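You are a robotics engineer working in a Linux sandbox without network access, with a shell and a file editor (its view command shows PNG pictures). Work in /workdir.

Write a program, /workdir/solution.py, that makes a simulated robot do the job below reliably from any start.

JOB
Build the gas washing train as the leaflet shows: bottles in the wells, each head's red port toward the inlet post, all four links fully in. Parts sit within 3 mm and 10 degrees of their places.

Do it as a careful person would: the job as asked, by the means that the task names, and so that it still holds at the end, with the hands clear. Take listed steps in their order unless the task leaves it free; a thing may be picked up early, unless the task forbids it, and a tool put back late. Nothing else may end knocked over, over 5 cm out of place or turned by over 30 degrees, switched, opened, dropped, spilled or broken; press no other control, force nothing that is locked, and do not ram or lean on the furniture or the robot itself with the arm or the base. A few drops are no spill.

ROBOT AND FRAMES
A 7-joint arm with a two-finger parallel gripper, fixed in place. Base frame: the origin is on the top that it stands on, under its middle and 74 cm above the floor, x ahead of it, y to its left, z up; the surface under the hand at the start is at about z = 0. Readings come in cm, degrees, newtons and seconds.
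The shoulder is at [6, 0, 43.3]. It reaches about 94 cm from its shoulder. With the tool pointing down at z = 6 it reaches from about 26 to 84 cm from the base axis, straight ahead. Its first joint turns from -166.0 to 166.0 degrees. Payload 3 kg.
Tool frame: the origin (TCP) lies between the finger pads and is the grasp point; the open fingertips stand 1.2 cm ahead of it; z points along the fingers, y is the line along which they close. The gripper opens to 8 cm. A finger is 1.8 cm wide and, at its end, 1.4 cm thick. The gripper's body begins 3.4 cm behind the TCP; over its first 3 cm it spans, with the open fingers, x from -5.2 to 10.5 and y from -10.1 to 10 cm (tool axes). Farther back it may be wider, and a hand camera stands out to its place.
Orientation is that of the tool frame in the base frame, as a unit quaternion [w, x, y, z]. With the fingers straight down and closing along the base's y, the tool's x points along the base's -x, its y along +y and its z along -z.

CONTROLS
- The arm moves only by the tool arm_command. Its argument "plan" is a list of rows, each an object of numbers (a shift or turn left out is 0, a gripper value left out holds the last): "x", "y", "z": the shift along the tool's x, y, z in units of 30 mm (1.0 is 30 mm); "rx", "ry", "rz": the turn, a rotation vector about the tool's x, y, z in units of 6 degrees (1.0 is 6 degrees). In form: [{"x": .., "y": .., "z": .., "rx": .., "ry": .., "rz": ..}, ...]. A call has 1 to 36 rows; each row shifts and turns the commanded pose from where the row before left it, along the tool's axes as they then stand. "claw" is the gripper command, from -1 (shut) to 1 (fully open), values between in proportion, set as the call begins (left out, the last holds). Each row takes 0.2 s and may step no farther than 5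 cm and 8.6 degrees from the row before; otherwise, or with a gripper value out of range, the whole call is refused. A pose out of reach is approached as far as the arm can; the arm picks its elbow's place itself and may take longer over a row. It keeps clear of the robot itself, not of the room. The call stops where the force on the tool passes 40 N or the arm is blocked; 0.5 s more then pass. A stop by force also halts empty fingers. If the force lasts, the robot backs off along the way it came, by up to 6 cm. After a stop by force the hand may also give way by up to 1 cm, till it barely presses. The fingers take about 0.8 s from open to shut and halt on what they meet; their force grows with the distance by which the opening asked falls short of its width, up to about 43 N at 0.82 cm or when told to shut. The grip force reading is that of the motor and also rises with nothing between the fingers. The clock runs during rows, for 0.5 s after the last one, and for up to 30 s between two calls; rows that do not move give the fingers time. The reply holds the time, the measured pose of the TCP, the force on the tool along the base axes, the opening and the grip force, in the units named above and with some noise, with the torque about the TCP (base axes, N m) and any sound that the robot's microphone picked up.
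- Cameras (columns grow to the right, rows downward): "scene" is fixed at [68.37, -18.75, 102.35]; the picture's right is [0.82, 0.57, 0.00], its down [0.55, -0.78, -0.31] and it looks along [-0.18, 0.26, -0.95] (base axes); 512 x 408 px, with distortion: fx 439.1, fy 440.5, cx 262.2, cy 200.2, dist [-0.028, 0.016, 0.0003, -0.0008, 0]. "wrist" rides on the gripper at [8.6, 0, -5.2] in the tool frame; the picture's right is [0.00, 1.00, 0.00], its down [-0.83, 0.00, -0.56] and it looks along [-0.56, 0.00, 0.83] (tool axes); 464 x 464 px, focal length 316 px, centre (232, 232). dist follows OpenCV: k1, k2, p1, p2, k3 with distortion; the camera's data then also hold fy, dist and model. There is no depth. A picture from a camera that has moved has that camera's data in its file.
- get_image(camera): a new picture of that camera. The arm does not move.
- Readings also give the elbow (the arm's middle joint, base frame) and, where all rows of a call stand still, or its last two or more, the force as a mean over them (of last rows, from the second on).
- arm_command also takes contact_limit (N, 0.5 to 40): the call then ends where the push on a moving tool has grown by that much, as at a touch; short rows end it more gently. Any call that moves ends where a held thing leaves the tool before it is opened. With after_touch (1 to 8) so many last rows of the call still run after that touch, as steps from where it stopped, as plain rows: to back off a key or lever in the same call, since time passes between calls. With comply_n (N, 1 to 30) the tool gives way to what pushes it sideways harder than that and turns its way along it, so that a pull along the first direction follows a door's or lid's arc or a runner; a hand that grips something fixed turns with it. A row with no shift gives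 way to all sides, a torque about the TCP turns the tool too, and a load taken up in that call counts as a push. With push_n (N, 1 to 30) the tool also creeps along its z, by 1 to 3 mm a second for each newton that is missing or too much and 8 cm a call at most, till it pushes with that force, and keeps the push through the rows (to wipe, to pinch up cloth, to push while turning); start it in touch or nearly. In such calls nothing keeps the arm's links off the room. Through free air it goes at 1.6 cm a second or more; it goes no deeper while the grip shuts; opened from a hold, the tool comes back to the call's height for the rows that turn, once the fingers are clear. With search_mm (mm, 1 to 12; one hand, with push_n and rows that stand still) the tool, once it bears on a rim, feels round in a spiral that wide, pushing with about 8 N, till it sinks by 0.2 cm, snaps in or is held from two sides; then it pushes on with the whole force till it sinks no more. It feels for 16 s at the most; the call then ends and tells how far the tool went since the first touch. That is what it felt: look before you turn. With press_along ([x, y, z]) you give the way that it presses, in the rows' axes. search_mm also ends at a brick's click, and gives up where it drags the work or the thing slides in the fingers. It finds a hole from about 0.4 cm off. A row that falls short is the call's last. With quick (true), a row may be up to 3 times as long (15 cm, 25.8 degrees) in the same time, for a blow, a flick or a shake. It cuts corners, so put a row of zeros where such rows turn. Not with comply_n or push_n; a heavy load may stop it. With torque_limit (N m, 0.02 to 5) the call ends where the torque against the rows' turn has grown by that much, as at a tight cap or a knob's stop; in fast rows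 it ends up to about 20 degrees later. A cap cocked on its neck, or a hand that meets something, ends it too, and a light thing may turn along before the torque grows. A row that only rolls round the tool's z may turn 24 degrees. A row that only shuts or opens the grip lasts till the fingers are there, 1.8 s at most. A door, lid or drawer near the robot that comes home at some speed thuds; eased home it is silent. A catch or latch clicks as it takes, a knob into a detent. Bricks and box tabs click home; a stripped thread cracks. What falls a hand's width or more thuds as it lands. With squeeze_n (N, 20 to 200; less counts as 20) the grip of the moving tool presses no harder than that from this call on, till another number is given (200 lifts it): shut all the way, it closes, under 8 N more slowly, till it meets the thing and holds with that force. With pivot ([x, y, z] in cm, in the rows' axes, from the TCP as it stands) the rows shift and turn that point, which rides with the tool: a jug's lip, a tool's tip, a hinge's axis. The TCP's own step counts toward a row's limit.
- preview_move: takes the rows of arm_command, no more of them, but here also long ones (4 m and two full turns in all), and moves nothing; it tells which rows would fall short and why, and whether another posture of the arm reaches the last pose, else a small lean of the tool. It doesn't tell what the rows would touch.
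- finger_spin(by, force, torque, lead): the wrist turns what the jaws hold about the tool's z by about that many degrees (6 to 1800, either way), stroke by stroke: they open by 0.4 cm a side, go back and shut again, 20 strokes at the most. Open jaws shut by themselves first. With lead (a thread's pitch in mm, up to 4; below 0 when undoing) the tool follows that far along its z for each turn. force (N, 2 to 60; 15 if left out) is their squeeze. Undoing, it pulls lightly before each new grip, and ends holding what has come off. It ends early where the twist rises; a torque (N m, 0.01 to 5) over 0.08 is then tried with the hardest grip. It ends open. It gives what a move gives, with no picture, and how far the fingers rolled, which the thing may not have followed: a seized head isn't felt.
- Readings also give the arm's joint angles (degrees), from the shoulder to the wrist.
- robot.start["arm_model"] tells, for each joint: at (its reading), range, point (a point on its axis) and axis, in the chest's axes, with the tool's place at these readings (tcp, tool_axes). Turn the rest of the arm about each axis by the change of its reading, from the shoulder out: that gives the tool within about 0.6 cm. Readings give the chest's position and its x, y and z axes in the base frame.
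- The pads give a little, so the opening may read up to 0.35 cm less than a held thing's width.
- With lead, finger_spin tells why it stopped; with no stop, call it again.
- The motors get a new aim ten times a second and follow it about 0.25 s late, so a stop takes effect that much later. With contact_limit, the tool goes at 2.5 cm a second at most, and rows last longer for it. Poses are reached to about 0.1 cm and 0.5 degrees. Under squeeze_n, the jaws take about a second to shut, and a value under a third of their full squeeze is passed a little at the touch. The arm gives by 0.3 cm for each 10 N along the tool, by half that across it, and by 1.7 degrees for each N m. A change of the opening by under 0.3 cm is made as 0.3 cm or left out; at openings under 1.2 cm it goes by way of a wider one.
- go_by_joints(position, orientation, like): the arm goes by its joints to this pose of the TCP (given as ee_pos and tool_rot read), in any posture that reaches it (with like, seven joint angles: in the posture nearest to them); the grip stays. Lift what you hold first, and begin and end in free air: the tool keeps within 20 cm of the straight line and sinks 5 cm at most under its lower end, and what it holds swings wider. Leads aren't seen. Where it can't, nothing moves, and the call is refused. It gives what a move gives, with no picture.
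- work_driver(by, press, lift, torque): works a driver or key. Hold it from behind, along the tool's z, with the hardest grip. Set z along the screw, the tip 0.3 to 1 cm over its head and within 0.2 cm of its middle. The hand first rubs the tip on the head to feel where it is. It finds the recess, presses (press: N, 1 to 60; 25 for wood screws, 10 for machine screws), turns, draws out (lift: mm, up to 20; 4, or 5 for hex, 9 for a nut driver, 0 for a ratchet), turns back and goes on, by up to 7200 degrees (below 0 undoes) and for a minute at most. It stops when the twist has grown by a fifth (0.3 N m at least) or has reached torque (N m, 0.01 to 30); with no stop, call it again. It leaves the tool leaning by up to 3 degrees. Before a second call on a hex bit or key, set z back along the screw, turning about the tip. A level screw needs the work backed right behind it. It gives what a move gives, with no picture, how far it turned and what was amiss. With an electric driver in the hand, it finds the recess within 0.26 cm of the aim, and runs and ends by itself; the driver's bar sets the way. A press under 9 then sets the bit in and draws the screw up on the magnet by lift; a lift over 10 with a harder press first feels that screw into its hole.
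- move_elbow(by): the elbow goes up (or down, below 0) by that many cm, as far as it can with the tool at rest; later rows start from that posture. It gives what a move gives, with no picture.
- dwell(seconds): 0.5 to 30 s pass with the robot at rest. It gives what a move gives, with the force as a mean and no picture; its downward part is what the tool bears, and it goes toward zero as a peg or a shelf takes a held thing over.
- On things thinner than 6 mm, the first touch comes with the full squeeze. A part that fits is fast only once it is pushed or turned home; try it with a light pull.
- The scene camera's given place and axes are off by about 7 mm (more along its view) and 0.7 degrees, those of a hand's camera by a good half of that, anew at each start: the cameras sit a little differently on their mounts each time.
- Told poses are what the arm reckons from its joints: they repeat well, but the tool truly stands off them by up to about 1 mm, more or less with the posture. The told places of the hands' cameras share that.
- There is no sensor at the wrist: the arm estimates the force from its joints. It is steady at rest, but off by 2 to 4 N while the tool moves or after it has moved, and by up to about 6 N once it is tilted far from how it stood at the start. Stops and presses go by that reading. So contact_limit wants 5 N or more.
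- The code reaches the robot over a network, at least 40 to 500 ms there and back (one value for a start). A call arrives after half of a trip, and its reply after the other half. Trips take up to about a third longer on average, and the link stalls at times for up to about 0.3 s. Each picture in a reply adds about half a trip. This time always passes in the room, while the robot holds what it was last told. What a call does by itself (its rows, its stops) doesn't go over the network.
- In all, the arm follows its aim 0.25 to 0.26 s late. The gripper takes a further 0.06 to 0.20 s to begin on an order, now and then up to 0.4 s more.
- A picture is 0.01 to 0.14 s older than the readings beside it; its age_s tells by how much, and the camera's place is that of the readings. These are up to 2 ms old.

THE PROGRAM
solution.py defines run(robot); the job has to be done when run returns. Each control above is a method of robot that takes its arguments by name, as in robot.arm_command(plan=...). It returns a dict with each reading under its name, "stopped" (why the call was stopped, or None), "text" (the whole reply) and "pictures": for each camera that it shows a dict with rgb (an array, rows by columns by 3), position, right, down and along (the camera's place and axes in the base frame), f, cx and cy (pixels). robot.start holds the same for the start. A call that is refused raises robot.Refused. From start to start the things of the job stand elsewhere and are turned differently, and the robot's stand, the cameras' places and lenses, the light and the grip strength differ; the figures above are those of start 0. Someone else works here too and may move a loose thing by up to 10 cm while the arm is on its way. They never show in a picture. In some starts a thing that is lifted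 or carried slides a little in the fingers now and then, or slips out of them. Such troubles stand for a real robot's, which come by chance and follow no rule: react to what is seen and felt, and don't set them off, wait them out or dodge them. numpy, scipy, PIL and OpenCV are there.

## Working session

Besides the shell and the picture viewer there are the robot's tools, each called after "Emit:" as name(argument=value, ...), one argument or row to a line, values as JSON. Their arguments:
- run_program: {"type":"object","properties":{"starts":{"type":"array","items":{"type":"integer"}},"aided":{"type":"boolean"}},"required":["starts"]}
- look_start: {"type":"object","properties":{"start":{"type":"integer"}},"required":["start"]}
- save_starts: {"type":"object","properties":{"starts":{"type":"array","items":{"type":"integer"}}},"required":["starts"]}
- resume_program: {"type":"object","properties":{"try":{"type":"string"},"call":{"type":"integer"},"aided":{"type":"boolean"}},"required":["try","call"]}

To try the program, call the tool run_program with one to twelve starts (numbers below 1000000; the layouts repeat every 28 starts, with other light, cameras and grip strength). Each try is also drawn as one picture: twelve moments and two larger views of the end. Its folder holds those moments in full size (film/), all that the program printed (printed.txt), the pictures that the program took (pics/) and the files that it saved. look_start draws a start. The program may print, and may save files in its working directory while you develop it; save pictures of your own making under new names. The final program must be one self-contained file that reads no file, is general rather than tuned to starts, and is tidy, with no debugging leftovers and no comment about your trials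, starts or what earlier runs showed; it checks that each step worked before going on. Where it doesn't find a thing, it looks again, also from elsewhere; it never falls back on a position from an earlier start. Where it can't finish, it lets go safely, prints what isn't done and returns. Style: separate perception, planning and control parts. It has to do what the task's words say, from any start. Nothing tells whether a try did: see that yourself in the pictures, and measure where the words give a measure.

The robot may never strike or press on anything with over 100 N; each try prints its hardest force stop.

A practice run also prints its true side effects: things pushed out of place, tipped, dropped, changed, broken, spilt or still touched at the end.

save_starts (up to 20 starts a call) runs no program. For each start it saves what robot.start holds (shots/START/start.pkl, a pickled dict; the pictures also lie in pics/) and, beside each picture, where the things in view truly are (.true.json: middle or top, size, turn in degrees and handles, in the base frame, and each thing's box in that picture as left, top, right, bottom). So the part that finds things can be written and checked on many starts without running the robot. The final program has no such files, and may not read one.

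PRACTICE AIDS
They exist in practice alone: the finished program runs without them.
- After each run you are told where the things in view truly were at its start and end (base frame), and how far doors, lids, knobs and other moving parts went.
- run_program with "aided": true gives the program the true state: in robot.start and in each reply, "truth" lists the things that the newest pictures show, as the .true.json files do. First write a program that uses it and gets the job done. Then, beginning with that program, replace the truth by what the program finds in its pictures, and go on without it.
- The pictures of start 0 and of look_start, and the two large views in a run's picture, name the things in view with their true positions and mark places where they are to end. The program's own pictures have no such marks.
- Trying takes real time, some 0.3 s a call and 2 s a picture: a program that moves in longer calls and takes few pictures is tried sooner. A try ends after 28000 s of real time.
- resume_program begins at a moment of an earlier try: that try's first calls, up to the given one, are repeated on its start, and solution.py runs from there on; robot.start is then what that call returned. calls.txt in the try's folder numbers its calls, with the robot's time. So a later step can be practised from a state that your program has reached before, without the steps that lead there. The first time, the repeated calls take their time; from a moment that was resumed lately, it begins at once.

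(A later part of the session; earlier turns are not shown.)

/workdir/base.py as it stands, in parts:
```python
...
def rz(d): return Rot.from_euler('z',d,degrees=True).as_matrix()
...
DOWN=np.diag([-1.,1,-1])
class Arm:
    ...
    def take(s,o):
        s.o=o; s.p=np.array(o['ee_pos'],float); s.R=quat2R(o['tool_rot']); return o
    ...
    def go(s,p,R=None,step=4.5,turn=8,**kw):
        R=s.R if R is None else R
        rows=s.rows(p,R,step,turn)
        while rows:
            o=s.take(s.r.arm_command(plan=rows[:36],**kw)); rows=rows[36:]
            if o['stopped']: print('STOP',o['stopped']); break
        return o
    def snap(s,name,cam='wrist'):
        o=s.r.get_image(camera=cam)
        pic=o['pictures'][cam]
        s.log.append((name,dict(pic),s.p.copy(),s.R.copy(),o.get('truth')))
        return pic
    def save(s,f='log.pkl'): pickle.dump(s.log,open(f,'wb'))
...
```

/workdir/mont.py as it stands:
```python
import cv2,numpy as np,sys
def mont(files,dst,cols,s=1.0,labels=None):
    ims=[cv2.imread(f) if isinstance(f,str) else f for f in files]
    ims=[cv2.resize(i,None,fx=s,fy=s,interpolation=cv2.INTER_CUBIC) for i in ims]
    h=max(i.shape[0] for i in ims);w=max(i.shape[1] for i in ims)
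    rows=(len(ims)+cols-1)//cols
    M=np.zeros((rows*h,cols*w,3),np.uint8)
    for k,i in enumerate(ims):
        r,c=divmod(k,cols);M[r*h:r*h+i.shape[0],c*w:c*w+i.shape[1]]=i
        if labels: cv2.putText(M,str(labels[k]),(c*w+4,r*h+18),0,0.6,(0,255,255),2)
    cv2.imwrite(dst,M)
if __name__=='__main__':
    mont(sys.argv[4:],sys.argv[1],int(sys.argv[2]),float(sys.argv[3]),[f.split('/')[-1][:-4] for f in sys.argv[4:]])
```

```bash
cd /workdir
cat > exp3.py <<'E'
def show(t,o): print(t,o['time_s'],o['ee_pos'],'F',o['wrist_force'],'M',o['moment'],'w',o['width'],o['gripper_force'],o['stopped'],[l for l in o['text'].split('\n') if l.split(':')[0] not in ('time_s','ee_pos','tool_rot','wrist_force','moment','width','gripper_force','joint angles','elbow','chest position','chest axes') and 'allow' not in l])
def tr(a,name):
    a.snap(name)
    print('   ',name,[(t['name'][-6:],t['centre'],t['yaw'],t['tilt']) for t in a.log[-1][4] if np.linalg.norm(np.array(t['centre'])-a.p)<8 and 'block' not in t['name'] and 'board' not in t['name']])
def claw(a,w,**k):
    o=a.take(a.r.arm_command(plan=[{}]*(1 if w>0 else 5),claw=w/4-1,**k)); show('claw',o)
def run(robot):
    a=Arm(robot); Y=13.58
    for (bx,by),wx in (((32.75,5.1),53.85),((44.85,20.4),59.45)):
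        claw(a,6); a.go([bx,by,20],DOWN); a.go([bx,by,11]); tr(a,'b0'); a.go([bx,by,8.6]); claw(a,0)
        a.go([bx,by,23]); tr(a,'b1'); a.go([wx,Y,23]); a.go([wx,Y,13.6]); tr(a,'b2')
        show('in',a.go([wx,Y,9],step=1,contact_limit=8)); show('dw',robot.dwell(seconds=.5)); claw(a,5);  tr(a,'b3'); a.go([wx,Y,23])
    for hy,yaw,wx in ((7.46,-40,53.85),(13.66,15,59.45)):
        a.go([75,hy,23],rz(yaw)@DOWN); a.go([82.93,hy,14]); a.go([82.93,hy,10.7]); tr(a,'h0'); claw(a,0)
        show('up',a.go([82.93,hy,19.5],step=1.5)); tr(a,'h1'); a.go([wx,Y,23],DOWN); a.go([wx,Y,20]); tr(a,'h2');show('in',a.go([wx,Y,14.5],contact_limit=8)); tr(a,'h2b')
        for z in (13.8,13.3,12.9,12.5,12.2,11.9,11.7):
            o=a.go([wx,Y,z],contact_limit=25); show('in',a.take(robot.dwell(seconds=.5)))
        claw(a,5); tr(a,'h3'); a.go([wx,Y,23])
    for (lx,ly,yaw),wx in (((55.85,1.06,0),51.05),((64.45,4.58,85),56.65)):
        a.go([lx,ly,23],rz(yaw)@DOWN); claw(a,3.5); a.go([lx,ly,8]); tr(a,'l0'); a.go([lx,ly,4.7]); claw(a,0); tr(a,'l1')
        show('up',a.go([lx,ly,8],step=1.5)); a.go([lx,ly,20]); tr(a,'l1b'); a.go([wx,Y,20],DOWN); a.go([wx,Y,17.2]); tr(a,'l2')
        for z in (16.5,16.2,15.9,15.6,15.3,15,14.7,14.4,14.1,13.8):
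            o=a.go([wx,Y,z],contact_limit=30); show('in',a.take(robot.dwell(seconds=.5)))
            if abs(a.o['wrist_force'][2])>28: break
        claw(a,3); tr(a,'l3'); a.go([wx,Y,23]); tr(a,'l4')
    a.save()
E
cat base.py exp3.py > solution.py
```

```text
(no output)
```

Emit:
run_program(
  starts=[0],
  aided=true,
)

```text
start 0: the program ran to its end; ended at 173 s after 160 calls; force stops 2, the hardest at 41 N; side effects: none; picture: runs/006_start0/film.png
truly, at the start (base frame, cm): bottle head middle [83.0, 1.4, 6.9], turned 25.0 degrees; tube link middle [77.1, 6.3, 3.3], turned 107.0 degrees; gas washing bottle middle [44.9, 20.5, 5.3], turned -136.0 degrees; bottle head middle [83.0, 7.6, 6.9], turned -40.0 degrees; tube link middle [56.0, 1.2, 3.3], turned 0.0 degrees; gas washing bottle middle [29.1, -3.2, 5.3], turned 91.0 degrees; bottle head middle [83.0, 13.8, 6.9], turned 15.0 degrees; tube link middle [64.5, 4.7, 3.3], turned 85.0 degrees; gas washing bottle middle [32.8, 5.2, 5.3], turned 0.0 degrees; bottle head middle [83.0, 20.0, 6.9], turned -20.0 degrees; tube link middle [52.2, 25.7, 1.2], turned -145.0 degrees; bottle block middle [59.0, 13.7, 6.9], turned 0.0 degrees; gas train kit board middle [59.5, 10.7, 4.7], turned 0.0 degrees; gas train leaflet middle [63.9, 40.7, 13.3], turned 10.0 degrees
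truly, at the end (base frame, cm): gas washing bottle middle [36.7, 12.9, 5.3], turned 17.0 degrees; bottle head middle [83.0, 1.4, 6.9], turned 25.0 degrees; tube link middle [77.1, 6.3, 3.3], turned 107.0 degrees; gas washing bottle middle [59.6, 13.6, 6.5], turned -136.0 degrees; bottle head middle [54.0, 13.7, 8.3], turned -2.0 degrees; tube link middle [51.2, 13.7, 13.9], turned 0.0 degrees; gas washing bottle middle [29.1, -3.2, 5.3], turned 91.0 degrees; bottle head middle [59.6, 13.7, 8.3], turned 0.0 degrees; tube link middle [56.8, 13.6, 13.9], turned 0.0 degrees; gas washing bottle middle [53.9, 13.7, 6.5], turned 1.0 degrees; bottle head middle [83.0, 20.0, 6.9], turned -20.0 degrees; tube link middle [52.2, 25.7, 1.2], turned -145.0 degrees; bottle block middle [59.0, 13.7, 6.9], turned 0.0 degrees; gas train kit board middle [59.5, 10.7, 4.7], turned 0.0 degrees; gas train leaflet middle [63.9, 40.7, 13.3], turned 10.0 degrees
rdest at 41 N']
    l3 [('e head', [53.9, 13.7, 8.3], -1.0, 0), ('e link', [51.2, 13.7, 13.9], 0.0, 0)]
    l4 []
claw 141.7 [64.48, 4.55, 22.91] F [0.2, -0.9, -0.4] M [0.0, -0.09, -0.07] w 3.55 0.1 None ['mean force: [0.2, -0.82, -0.36]', 'stops so far: 2, the hardest at 41 N']
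    l0 [('e link', [64.5, 4.7, 3.3], 85.0, 0)]
claw 146.2 [64.44, 4.64, 4.63] F [1.0, -0.2, -0.3] M [-0.15, 0.01, 0.14] w 1.24 42.7 None ['mean force: [0.91, -0.19, -0.25]', 'stops so far: 2, the hardest at 41 N']
    l1 [('e link', [64.5, 4.7, 3.3], 85.0, 0)]
up 147.7 [64.45, 4.56, 8.0] F [0.7, 1.3, -2.0] M [-0.21, 0.02, 0.0] w 1.24 42.8 None ['stops so far: 2, the hardest at 41 N']
    l1b [('e link', [64.4, 4.6, 18.6], 85.0, 0)]
    l2 [('e link', [51.2, 13.7, 13.9], 0.0, 0), ('e link', [56.6, 13.6, 15.8], 0.0, 0)]
in 155.1 [56.63, 13.61, 16.51] F [0.7, 0.1, 0.8] M [-0.15, -0.03, 0.22] w 1.24 43.5 None ['mean force: [0.65, 0.14, 0.76]', 'stops so far: 2, the hardest at 41 N']
in 157.1 [56.65, 13.61, 16.24] F [1.6, -1.8, 0.0] M [0.05, 0.08, 0.07] w 1.24 43.1 None ['mean force: [1.69, -1.74, 0.08]', 'stops so far: 2, the hardest at 41 N']
in 159.1 [56.61, 13.51, 15.89] F [2.7, 0.7, 1.0] M [-0.14, 0.16, 0.07] w 1.24 42.7 None ['mean force: [2.72, 0.73, 1.07]', 'stops so far: 2, the hardest at 41 N']
in 161.0 [56.71, 13.57, 15.65] F [0.8, 0.6, -0.3] M [-0.21, 0.04, 0.1] w 1.24 43.1 None ['mean force: [0.72, 0.49, -0.36]', 'stops so far: 2, the hardest at 41 N']
in 163.0 [56.63, 13.62, 15.23] F [1.4, 0.7, -1.0] M [-0.31, 0.16, 0.11] w 1.24 43.3 None ['mean force: [1.41, 0.65, -0.85]', 'stops so far: 2, the hardest at 41 N']
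in 165.0 [56.67, 13.6, 15.22] F [1.0, 0.3, 4.3] M [-0.28, 0.19, 0.12] w 1.24 43.3 None ['mean force: [0.94, 0.3, 4.33]', 'stops so far: 2, the hardest at 41 N']
in 167.0 [56.75, 13.56, 15.21] F [0.4, 0.9, 13.6] M [-0.26, 0.17, 0.1] w 1.24 42.9 None ['mean force: [-1.27, 0.59, 17.15]', 'stops so far: 2, the hardest at 41 N']
in 169.1 [56.82, 13.54, 15.2] F [-1.8, -1.3, 34.2] M [-0.06, 0.18, 0.13] w 1.24 43.0 None ['mean force: [-2.28, -1.36, 34.62]', 'stops so far: 2, the hardest at 41 N']
claw 171.4 [56.83, 13.52, 15.23] F [1.8, -0.3, -1.1] M [-0.07, 0.08, 0.14] w 3.04 0.0 None ['mean force: [1.8, -0.27, -0.78]', 'stops so far: 2, the hardest at 41 N']
    l3 [('e head', [54.0, 13.7, 8.3], -2.0, 0), ('e link', [51.2, 13.7, 13.9], 0.0, 0), ('e head', [59.6, 13.7, 8.3], 0.0, 0), ('e link', [56.8, 13.6, 13.9], 0.0, 0)]
    l4 [('e link', [56.8, 13.6, 13.9], 0.0, 0)]
```

```bash
cd /workdir; cut -c1-175 runs/006_start0/printed.txt | sed "s/'mean force: \[[^]]*\]'//; s/'stops so far.*//" | head -78; python3 -c "
import pickle,cv2,glob
from mont import mont
L=pickle.load(open('runs/006_start0/log.pkl','rb'))
print([l[0] for l in L])
S=[L[i] for i in (1,2,3,8,9,10,11,18,19,21,22,29)]
mont([l[1]['rgb'][:,:,::-1].copy() for l in S],'v/a.png',4,1.05,[l[0] for l in S])
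"
```

```text
claw 1.2 [48.37, 3.35, 27.97] F [0.1, -0.3, 0.3] M [0.03, 0.0, 0.0] w 5.99 0.0 None []
    b0 [('bottle', [32.8, 5.2, 5.3], 0.0, 0)]
claw 9.5 [32.74, 5.14, 8.59] F [0.4, 0.4, -0.2] M [-0.12, -0.07, 0.05] w 3.15 43.5 None []
    b1 [('bottle', [32.8, 5.2, 19.7], 0.0, 0)]
    b2 [('bottle', [53.9, 13.6, 10.3], 0.0, 0)]
STOP stopped in row 5: the force on the tool changed by as much as was asked; the commanded pose now lies on the row's line, as far along as the tool got
in 17.0 [53.86, 13.61, 9.78] F [0.9, -0.5, -0.3] M [-0.07, -0.09, 0.16] w 3.15 43.1 stopped in row 5: the force on the tool changed by as much as was asked; the commanded pose
dw 18.2 [53.86, 13.6, 9.78] F [1.0, -0.6, -0.8] M [-0.09, -0.05, 0.16] w 3.15 42.9 None []
claw 19.2 [53.86, 13.6, 9.78] F [1.1, -0.7, -1.2] M [-0.13, -0.05, 0.16] w 5.06 0.1 None []
    b3 [('bottle', [53.9, 13.7, 6.5], 0.0, 0)]
claw 21.7 [53.81, 13.51, 22.96] F [1.1, -0.2, -2.1] M [-0.05, -0.12, -0.01] w 6.05 0.0 None []
    b0 [('bottle', [44.9, 20.5, 5.3], -136.0, 0)]
STOP stopped in row 1: the force on the tool passed its limit at 40 N (the readings are from after the stop); the commanded pose is now the measured one
claw 27.6 [44.79, 20.5, 8.76] F [0.8, -0.5, -0.8] M [-0.07, 0.04, 0.14] w 3.06 43.1 None [, 
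    b1 [('bottle', [44.9, 20.3, 19.6], -136.0, 1)]
    b2 [('bottle', [59.5, 13.7, 10.1], -136.0, 0)]
STOP stopped in row 5: the force on the tool changed by as much as was asked; the commanded pose now lies on the row's line, as far along as the tool got
in 34.7 [59.44, 13.62, 9.94] F [1.5, 0.9, 0.9] M [-0.11, 0.13, -0.01] w 3.06 43.2 stopped in row 5: the force on the tool changed by as much as was asked; the commanded pose n
dw 35.8 [59.44, 13.62, 9.94] F [1.6, 1.0, 0.2] M [-0.12, 0.12, -0.04] w 3.06 42.9 None [, 
claw 36.9 [59.44, 13.62, 9.94] F [1.6, 0.8, -0.3] M [-0.13, 0.13, -0.04] w 4.97 0.0 None [, 
    b3 [('bottle', [59.6, 13.7, 6.5], -135.0, 0), ('bottle', [53.9, 13.7, 6.5], 0.0, 0)]
    h0 [('e head', [83.0, 1.4, 6.9], 25.0, 0), ('e head', [83.0, 7.6, 6.9], -40.0, 0), ('e head', [83.0, 13.8, 6.9], 15.0, 0)]
claw 44.6 [82.93, 7.56, 10.65] F [0.6, 0.4, 0.2] M [-0.11, -0.01, 0.08] w 3.31 43.6 None [, 
up 46.4 [82.95, 7.46, 19.51] F [1.5, -0.1, -2.1] M [-0.03, -0.02, 0.13] w 3.31 42.5 None [
    h1 [('e head', [83.0, 7.5, 15.8], -40.0, 0)]
    h2 [('e head', [53.9, 13.7, 16.3], 0.0, 0)]
in 52.5 [53.85, 13.57, 14.51] F [0.5, -0.2, 0.2] M [0.0, -0.08, 0.1] w 3.31 43.2 None [
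    h2b [('e head', [53.9, 13.7, 10.7], 0.0, 0)]
in 54.8 [53.82, 13.59, 13.79] F [1.2, -1.0, 1.5] M [-0.01, 0.03, 0.14] w 3.31 43.3 None [, 
in 56.7 [53.84, 13.59, 13.31] F [1.4, -0.9, 0.1] M [-0.06, 0.01, 0.16] w 3.31 42.8 None [, 
in 58.7 [53.83, 13.6, 12.9] F [1.1, 0.3, -0.3] M [-0.19, 0.13, 0.08] w 3.31 43.1 None [, 
in 60.7 [53.87, 13.57, 12.5] F [1.6, -1.2, 0.6] M [0.04, 0.15, 0.06] w 3.31 43.0 None [, 
in 62.6 [53.89, 13.58, 12.22] F [2.0, 0.3, 1.0] M [-0.19, 0.17, 0.04] w 3.31 43.5 None [, 
in 64.6 [53.9, 13.59, 12.05] F [-0.3, -0.3, 5.2] M [-0.21, 0.12, 0.05] w 3.31 42.7 None [, 
in 66.5 [53.91, 13.55, 12.04] F [-0.4, 1.1, 13.5] M [-0.15, 0.24, 0.03] w 3.31 43.3 None [, 
claw 68.9 [53.91, 13.55, 12.04] F [0.6, -1.3, 0.0] M [0.03, 0.1, -0.07] w 5.02 0.0 None [, 
    h3 [('bottle', [59.6, 13.7, 6.5], -135.0, 0), ('e head', [54.0, 13.6, 8.3], 0.0, 0), ('bottle', [53.9, 13.7, 6.5], 0.0, 0)]
    h0 [('e head', [83.0, 13.8, 6.9], 15.0, 0), ('e head', [83.0, 20.0, 6.9], -20.0, 0)]
claw 76.4 [82.97, 13.75, 10.65] F [2.6, 0.4, -0.9] M [-0.12, 0.13, 0.03] w 3.31 42.8 None [, 
up 78.2 [82.94, 13.64, 19.54] F [-0.3, 0.3, -0.8] M [-0.02, -0.1, -0.14] w 3.31 42.7 None [
    h1 [('e head', [83.0, 13.7, 15.8], 14.0, 0)]
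    h2 [('e head', [59.5, 13.6, 16.3], -1.0, 0)]
in 84.1 [59.42, 13.64, 14.51] F [1.2, -0.9, 0.1] M [0.05, 0.06, -0.08] w 3.31 43.4 None [
    h2b [('e head', [59.5, 13.7, 10.7], -1.0, 0)]
in 86.4 [59.49, 13.59, 13.82] F [2.2, -0.4, 0.4] M [-0.21, 0.19, 0.13] w 3.31 42.9 None [, 
in 88.3 [59.42, 13.54, 13.31] F [2.3, 1.9, 0.5] M [-0.3, 0.11, 0.17] w 3.31 43.3 None [, 
in 90.3 [59.47, 13.62, 12.87] F [0.8, -0.5, -0.2] M [-0.06, -0.01, 0.07] w 3.31 43.0 None [, 
in 92.3 [59.5, 13.6, 12.57] F [2.9, -0.5, -0.4] M [0.0, 0.23, 0.11] w 3.31 43.2 None [, 
in 94.3 [59.4, 13.55, 12.19] F [2.8, -0.3, -0.3] M [-0.1, 0.21, 0.13] w 3.31 43.0 None [, 
in 96.3 [59.5, 13.58, 12.08] F [0.0, 0.7, 5.4] M [-0.15, 0.06, 0.12] w 3.31 42.4 None [, 
in 98.2 [59.47, 13.59, 12.07] F [0.9, 0.6, 12.2] M [-0.14, 0.1, 0.17] w 3.31 42.8 None [, 
claw 99.8 [59.48, 13.59, 12.08] F [1.7, -1.6, -0.8] M [0.08, 0.06, 0.15] w 5.02 0.0 None [, 
    h3 [('bottle', [59.6, 13.7, 6.5], -136.0, 0), ('e head', [54.0, 13.6, 8.3], 0.0, 0), ('e head', [59.5, 13.7, 8.3], -1.0, 0), ('bottle', [53.9, 13.7, 6.5], 0.0, 0)]
claw 103.4 [55.89, 1.1, 23.06] F [0.7, 0.7, -0.4] M [-0.07, -0.04, 0.0] w 3.53 0.0 None [, 
    l0 [('e link', [56.0, 1.2, 3.3], 0.0, 0)]
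claw 108.0 [55.87, 1.03, 4.64] F [1.2, 0.3, -1.2] M [-0.02, -0.13, 0.05] w 1.24 42.8 None [, 
    l1 [('e link', [56.0, 1.1, 3.3], 0.0, 1)]
up 109.4 [55.85, 1.05, 7.98] F [1.4, -1.0, -2.8] M [0.2, -0.08, -0.12] w 1.24 43.2 None [
    l1b [('e link', [55.9, 1.2, 18.7], 0.0, 1)]
    l2 [('e link', [51.2, 13.6, 15.8], 0.0, 1)]
in 115.1 [51.05, 13.62, 16.56] F [0.8, 0.5, -0.2] M [-0.17, -0.05, 0.03] w 1.24 42.8 None [, 
in 117.1 [51.06, 13.58, 16.2] F [1.0, -1.5, 0.2] M [0.14, -0.07, 0.03] w 1.24 42.9 None [, 
in 119.0 [51.07, 13.59, 15.9] F [1.2, 0.3, 0.9] M [-0.13, -0.02, 0.09] w 1.24 42.5 None [, 
in 121.0 [51.07, 13.6, 15.64] F [-0.8, 0.5, -0.1] M [-0.15, -0.17, 0.21] w 1.24 42.8 None [, 
in 123.1 [51.05, 13.6, 15.23] F [2.2, 1.6, 0.0] M [-0.11, 0.05, 0.21] w 1.24 43.3 None [, 
in 125.1 [51.05, 13.58, 15.22] F [2.9, 2.2, 5.1] M [-0.06, 0.09, 0.22] w 1.24 42.8 None [, 
in 127.1 [51.1, 13.56, 15.2] F [0.8, 1.5, 17.9] M [-0.04, 0.38, 0.23] w 1.24 43.0 None [, 
STOP stopped in row 1: the force on the tool passed its limit at 41 N (the readings are from after the stop); the commanded pose is now the measured one
in 129.3 [51.15, 13.56, 15.18] F [1.7, 0.4, -0.7] M [-0.1, 0.06, 0.05] w 1.24 42.6 None [, 
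STOP stopped in row 1: the force on the tool changed by as much as was asked; the commanded pose now lies on the row's line, as far along as the tool got
in 131.8 [51.17, 13.57, 15.19] F [-0.4, 0.1, 2.7] M [-0.08, -0.09, -0.04] w 1.24 43.1 None [, 
STOP stopped in row 1: the force on the tool changed by as much as was asked; the commanded pose now lies on the row's line, as far along as the tool got
in 134.4 [51.18, 13.57, 15.17] F [-0.7, -0.8, 5.2] M [0.0, -0.17, -0.08] w 1.24 42.7 None [, 
claw 136.4 [51.18, 13.57, 15.17] F [0.1, -0.2, 0.3] M [-0.08, -0.12, -0.09] w 3.04 0.1 None [, 
    l3 [('e head', [53.9, 13.7, 8.3], -1.0, 0), ('e link', [51.2, 13.7, 13.9], 0.0, 0)]
    l4 []
claw 141.7 [64.48, 4.55, 22.91] F [0.2, -0.9, -0.4] M [0.0, -0.09, -0.07] w 3.55 0.1 None [, 
    l0 [('e link', [64.5, 4.7, 3.3], 85.0, 0)]
['b0', 'b1', 'b2', 'b3', 'b0', 'b1', 'b2', 'b3', 'h0', 'h1', 'h2', 'h2b', 'h3', 'h0', 'h1', 'h2', 'h2b', 'h3', 'l0', 'l1', 'l1b', 'l2', 'l3', 'l4', 'l0', 'l1', 'l1b', 'l2', 'l3', 'l4']
```

View /workdir/v/a.png

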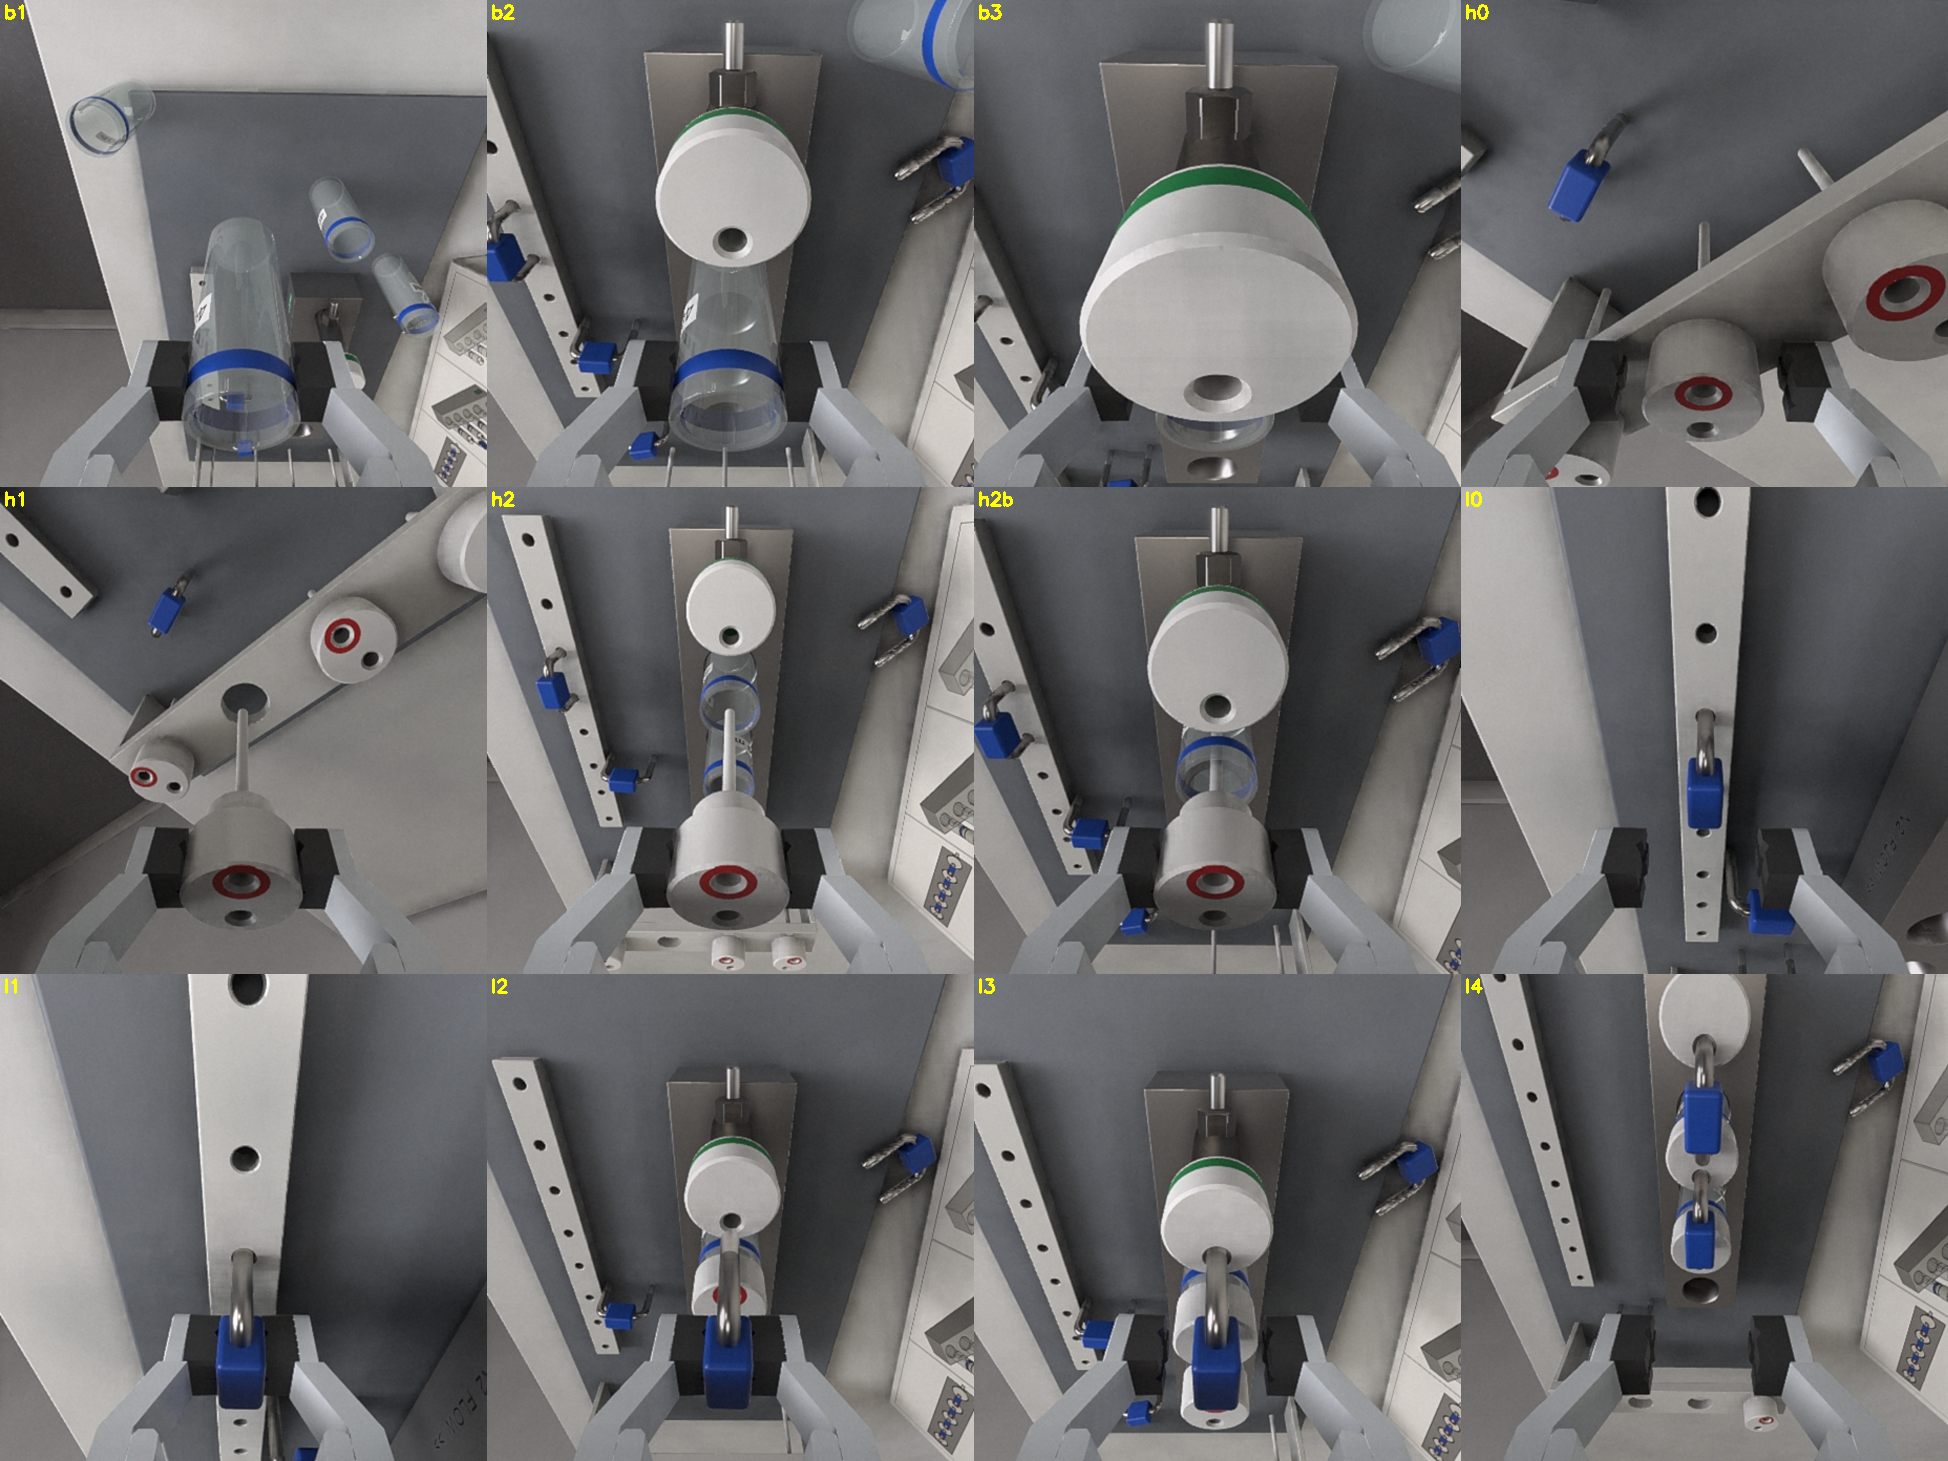

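```bash
cd /workdir; ls runs/006_start0/film; python3 -c "
import pickle,cv2,glob
from mont import mont
L=pickle.load(open('runs/004_start0/log.pkl','rb'))
I={l[0]:l[1]['rgb'][:,:,::-1].copy() for l in L}
a=cv2.resize(I['post2'][335:445,110:240][::-1,::-1],None,fx=5,fy=5,interpolation=cv2.INTER_CUBIC)
f=cv2.imread('runs/006_start0/film.png');print(f.shape)
mont([a,cv2.resize(f[f.shape[0]//2:],None,fx=.8,fy=.8)],'v/a.png',1)
"
```

```text
00_0s.png
01_17s.png
02_29s.png
03_46s.png
04_58s.png
05_74s.png
06_86s.png
07_103s.png
08_116s.png
09_138s.png
10_154s.png
11_173s.png
(1000, 1280, 3)
```

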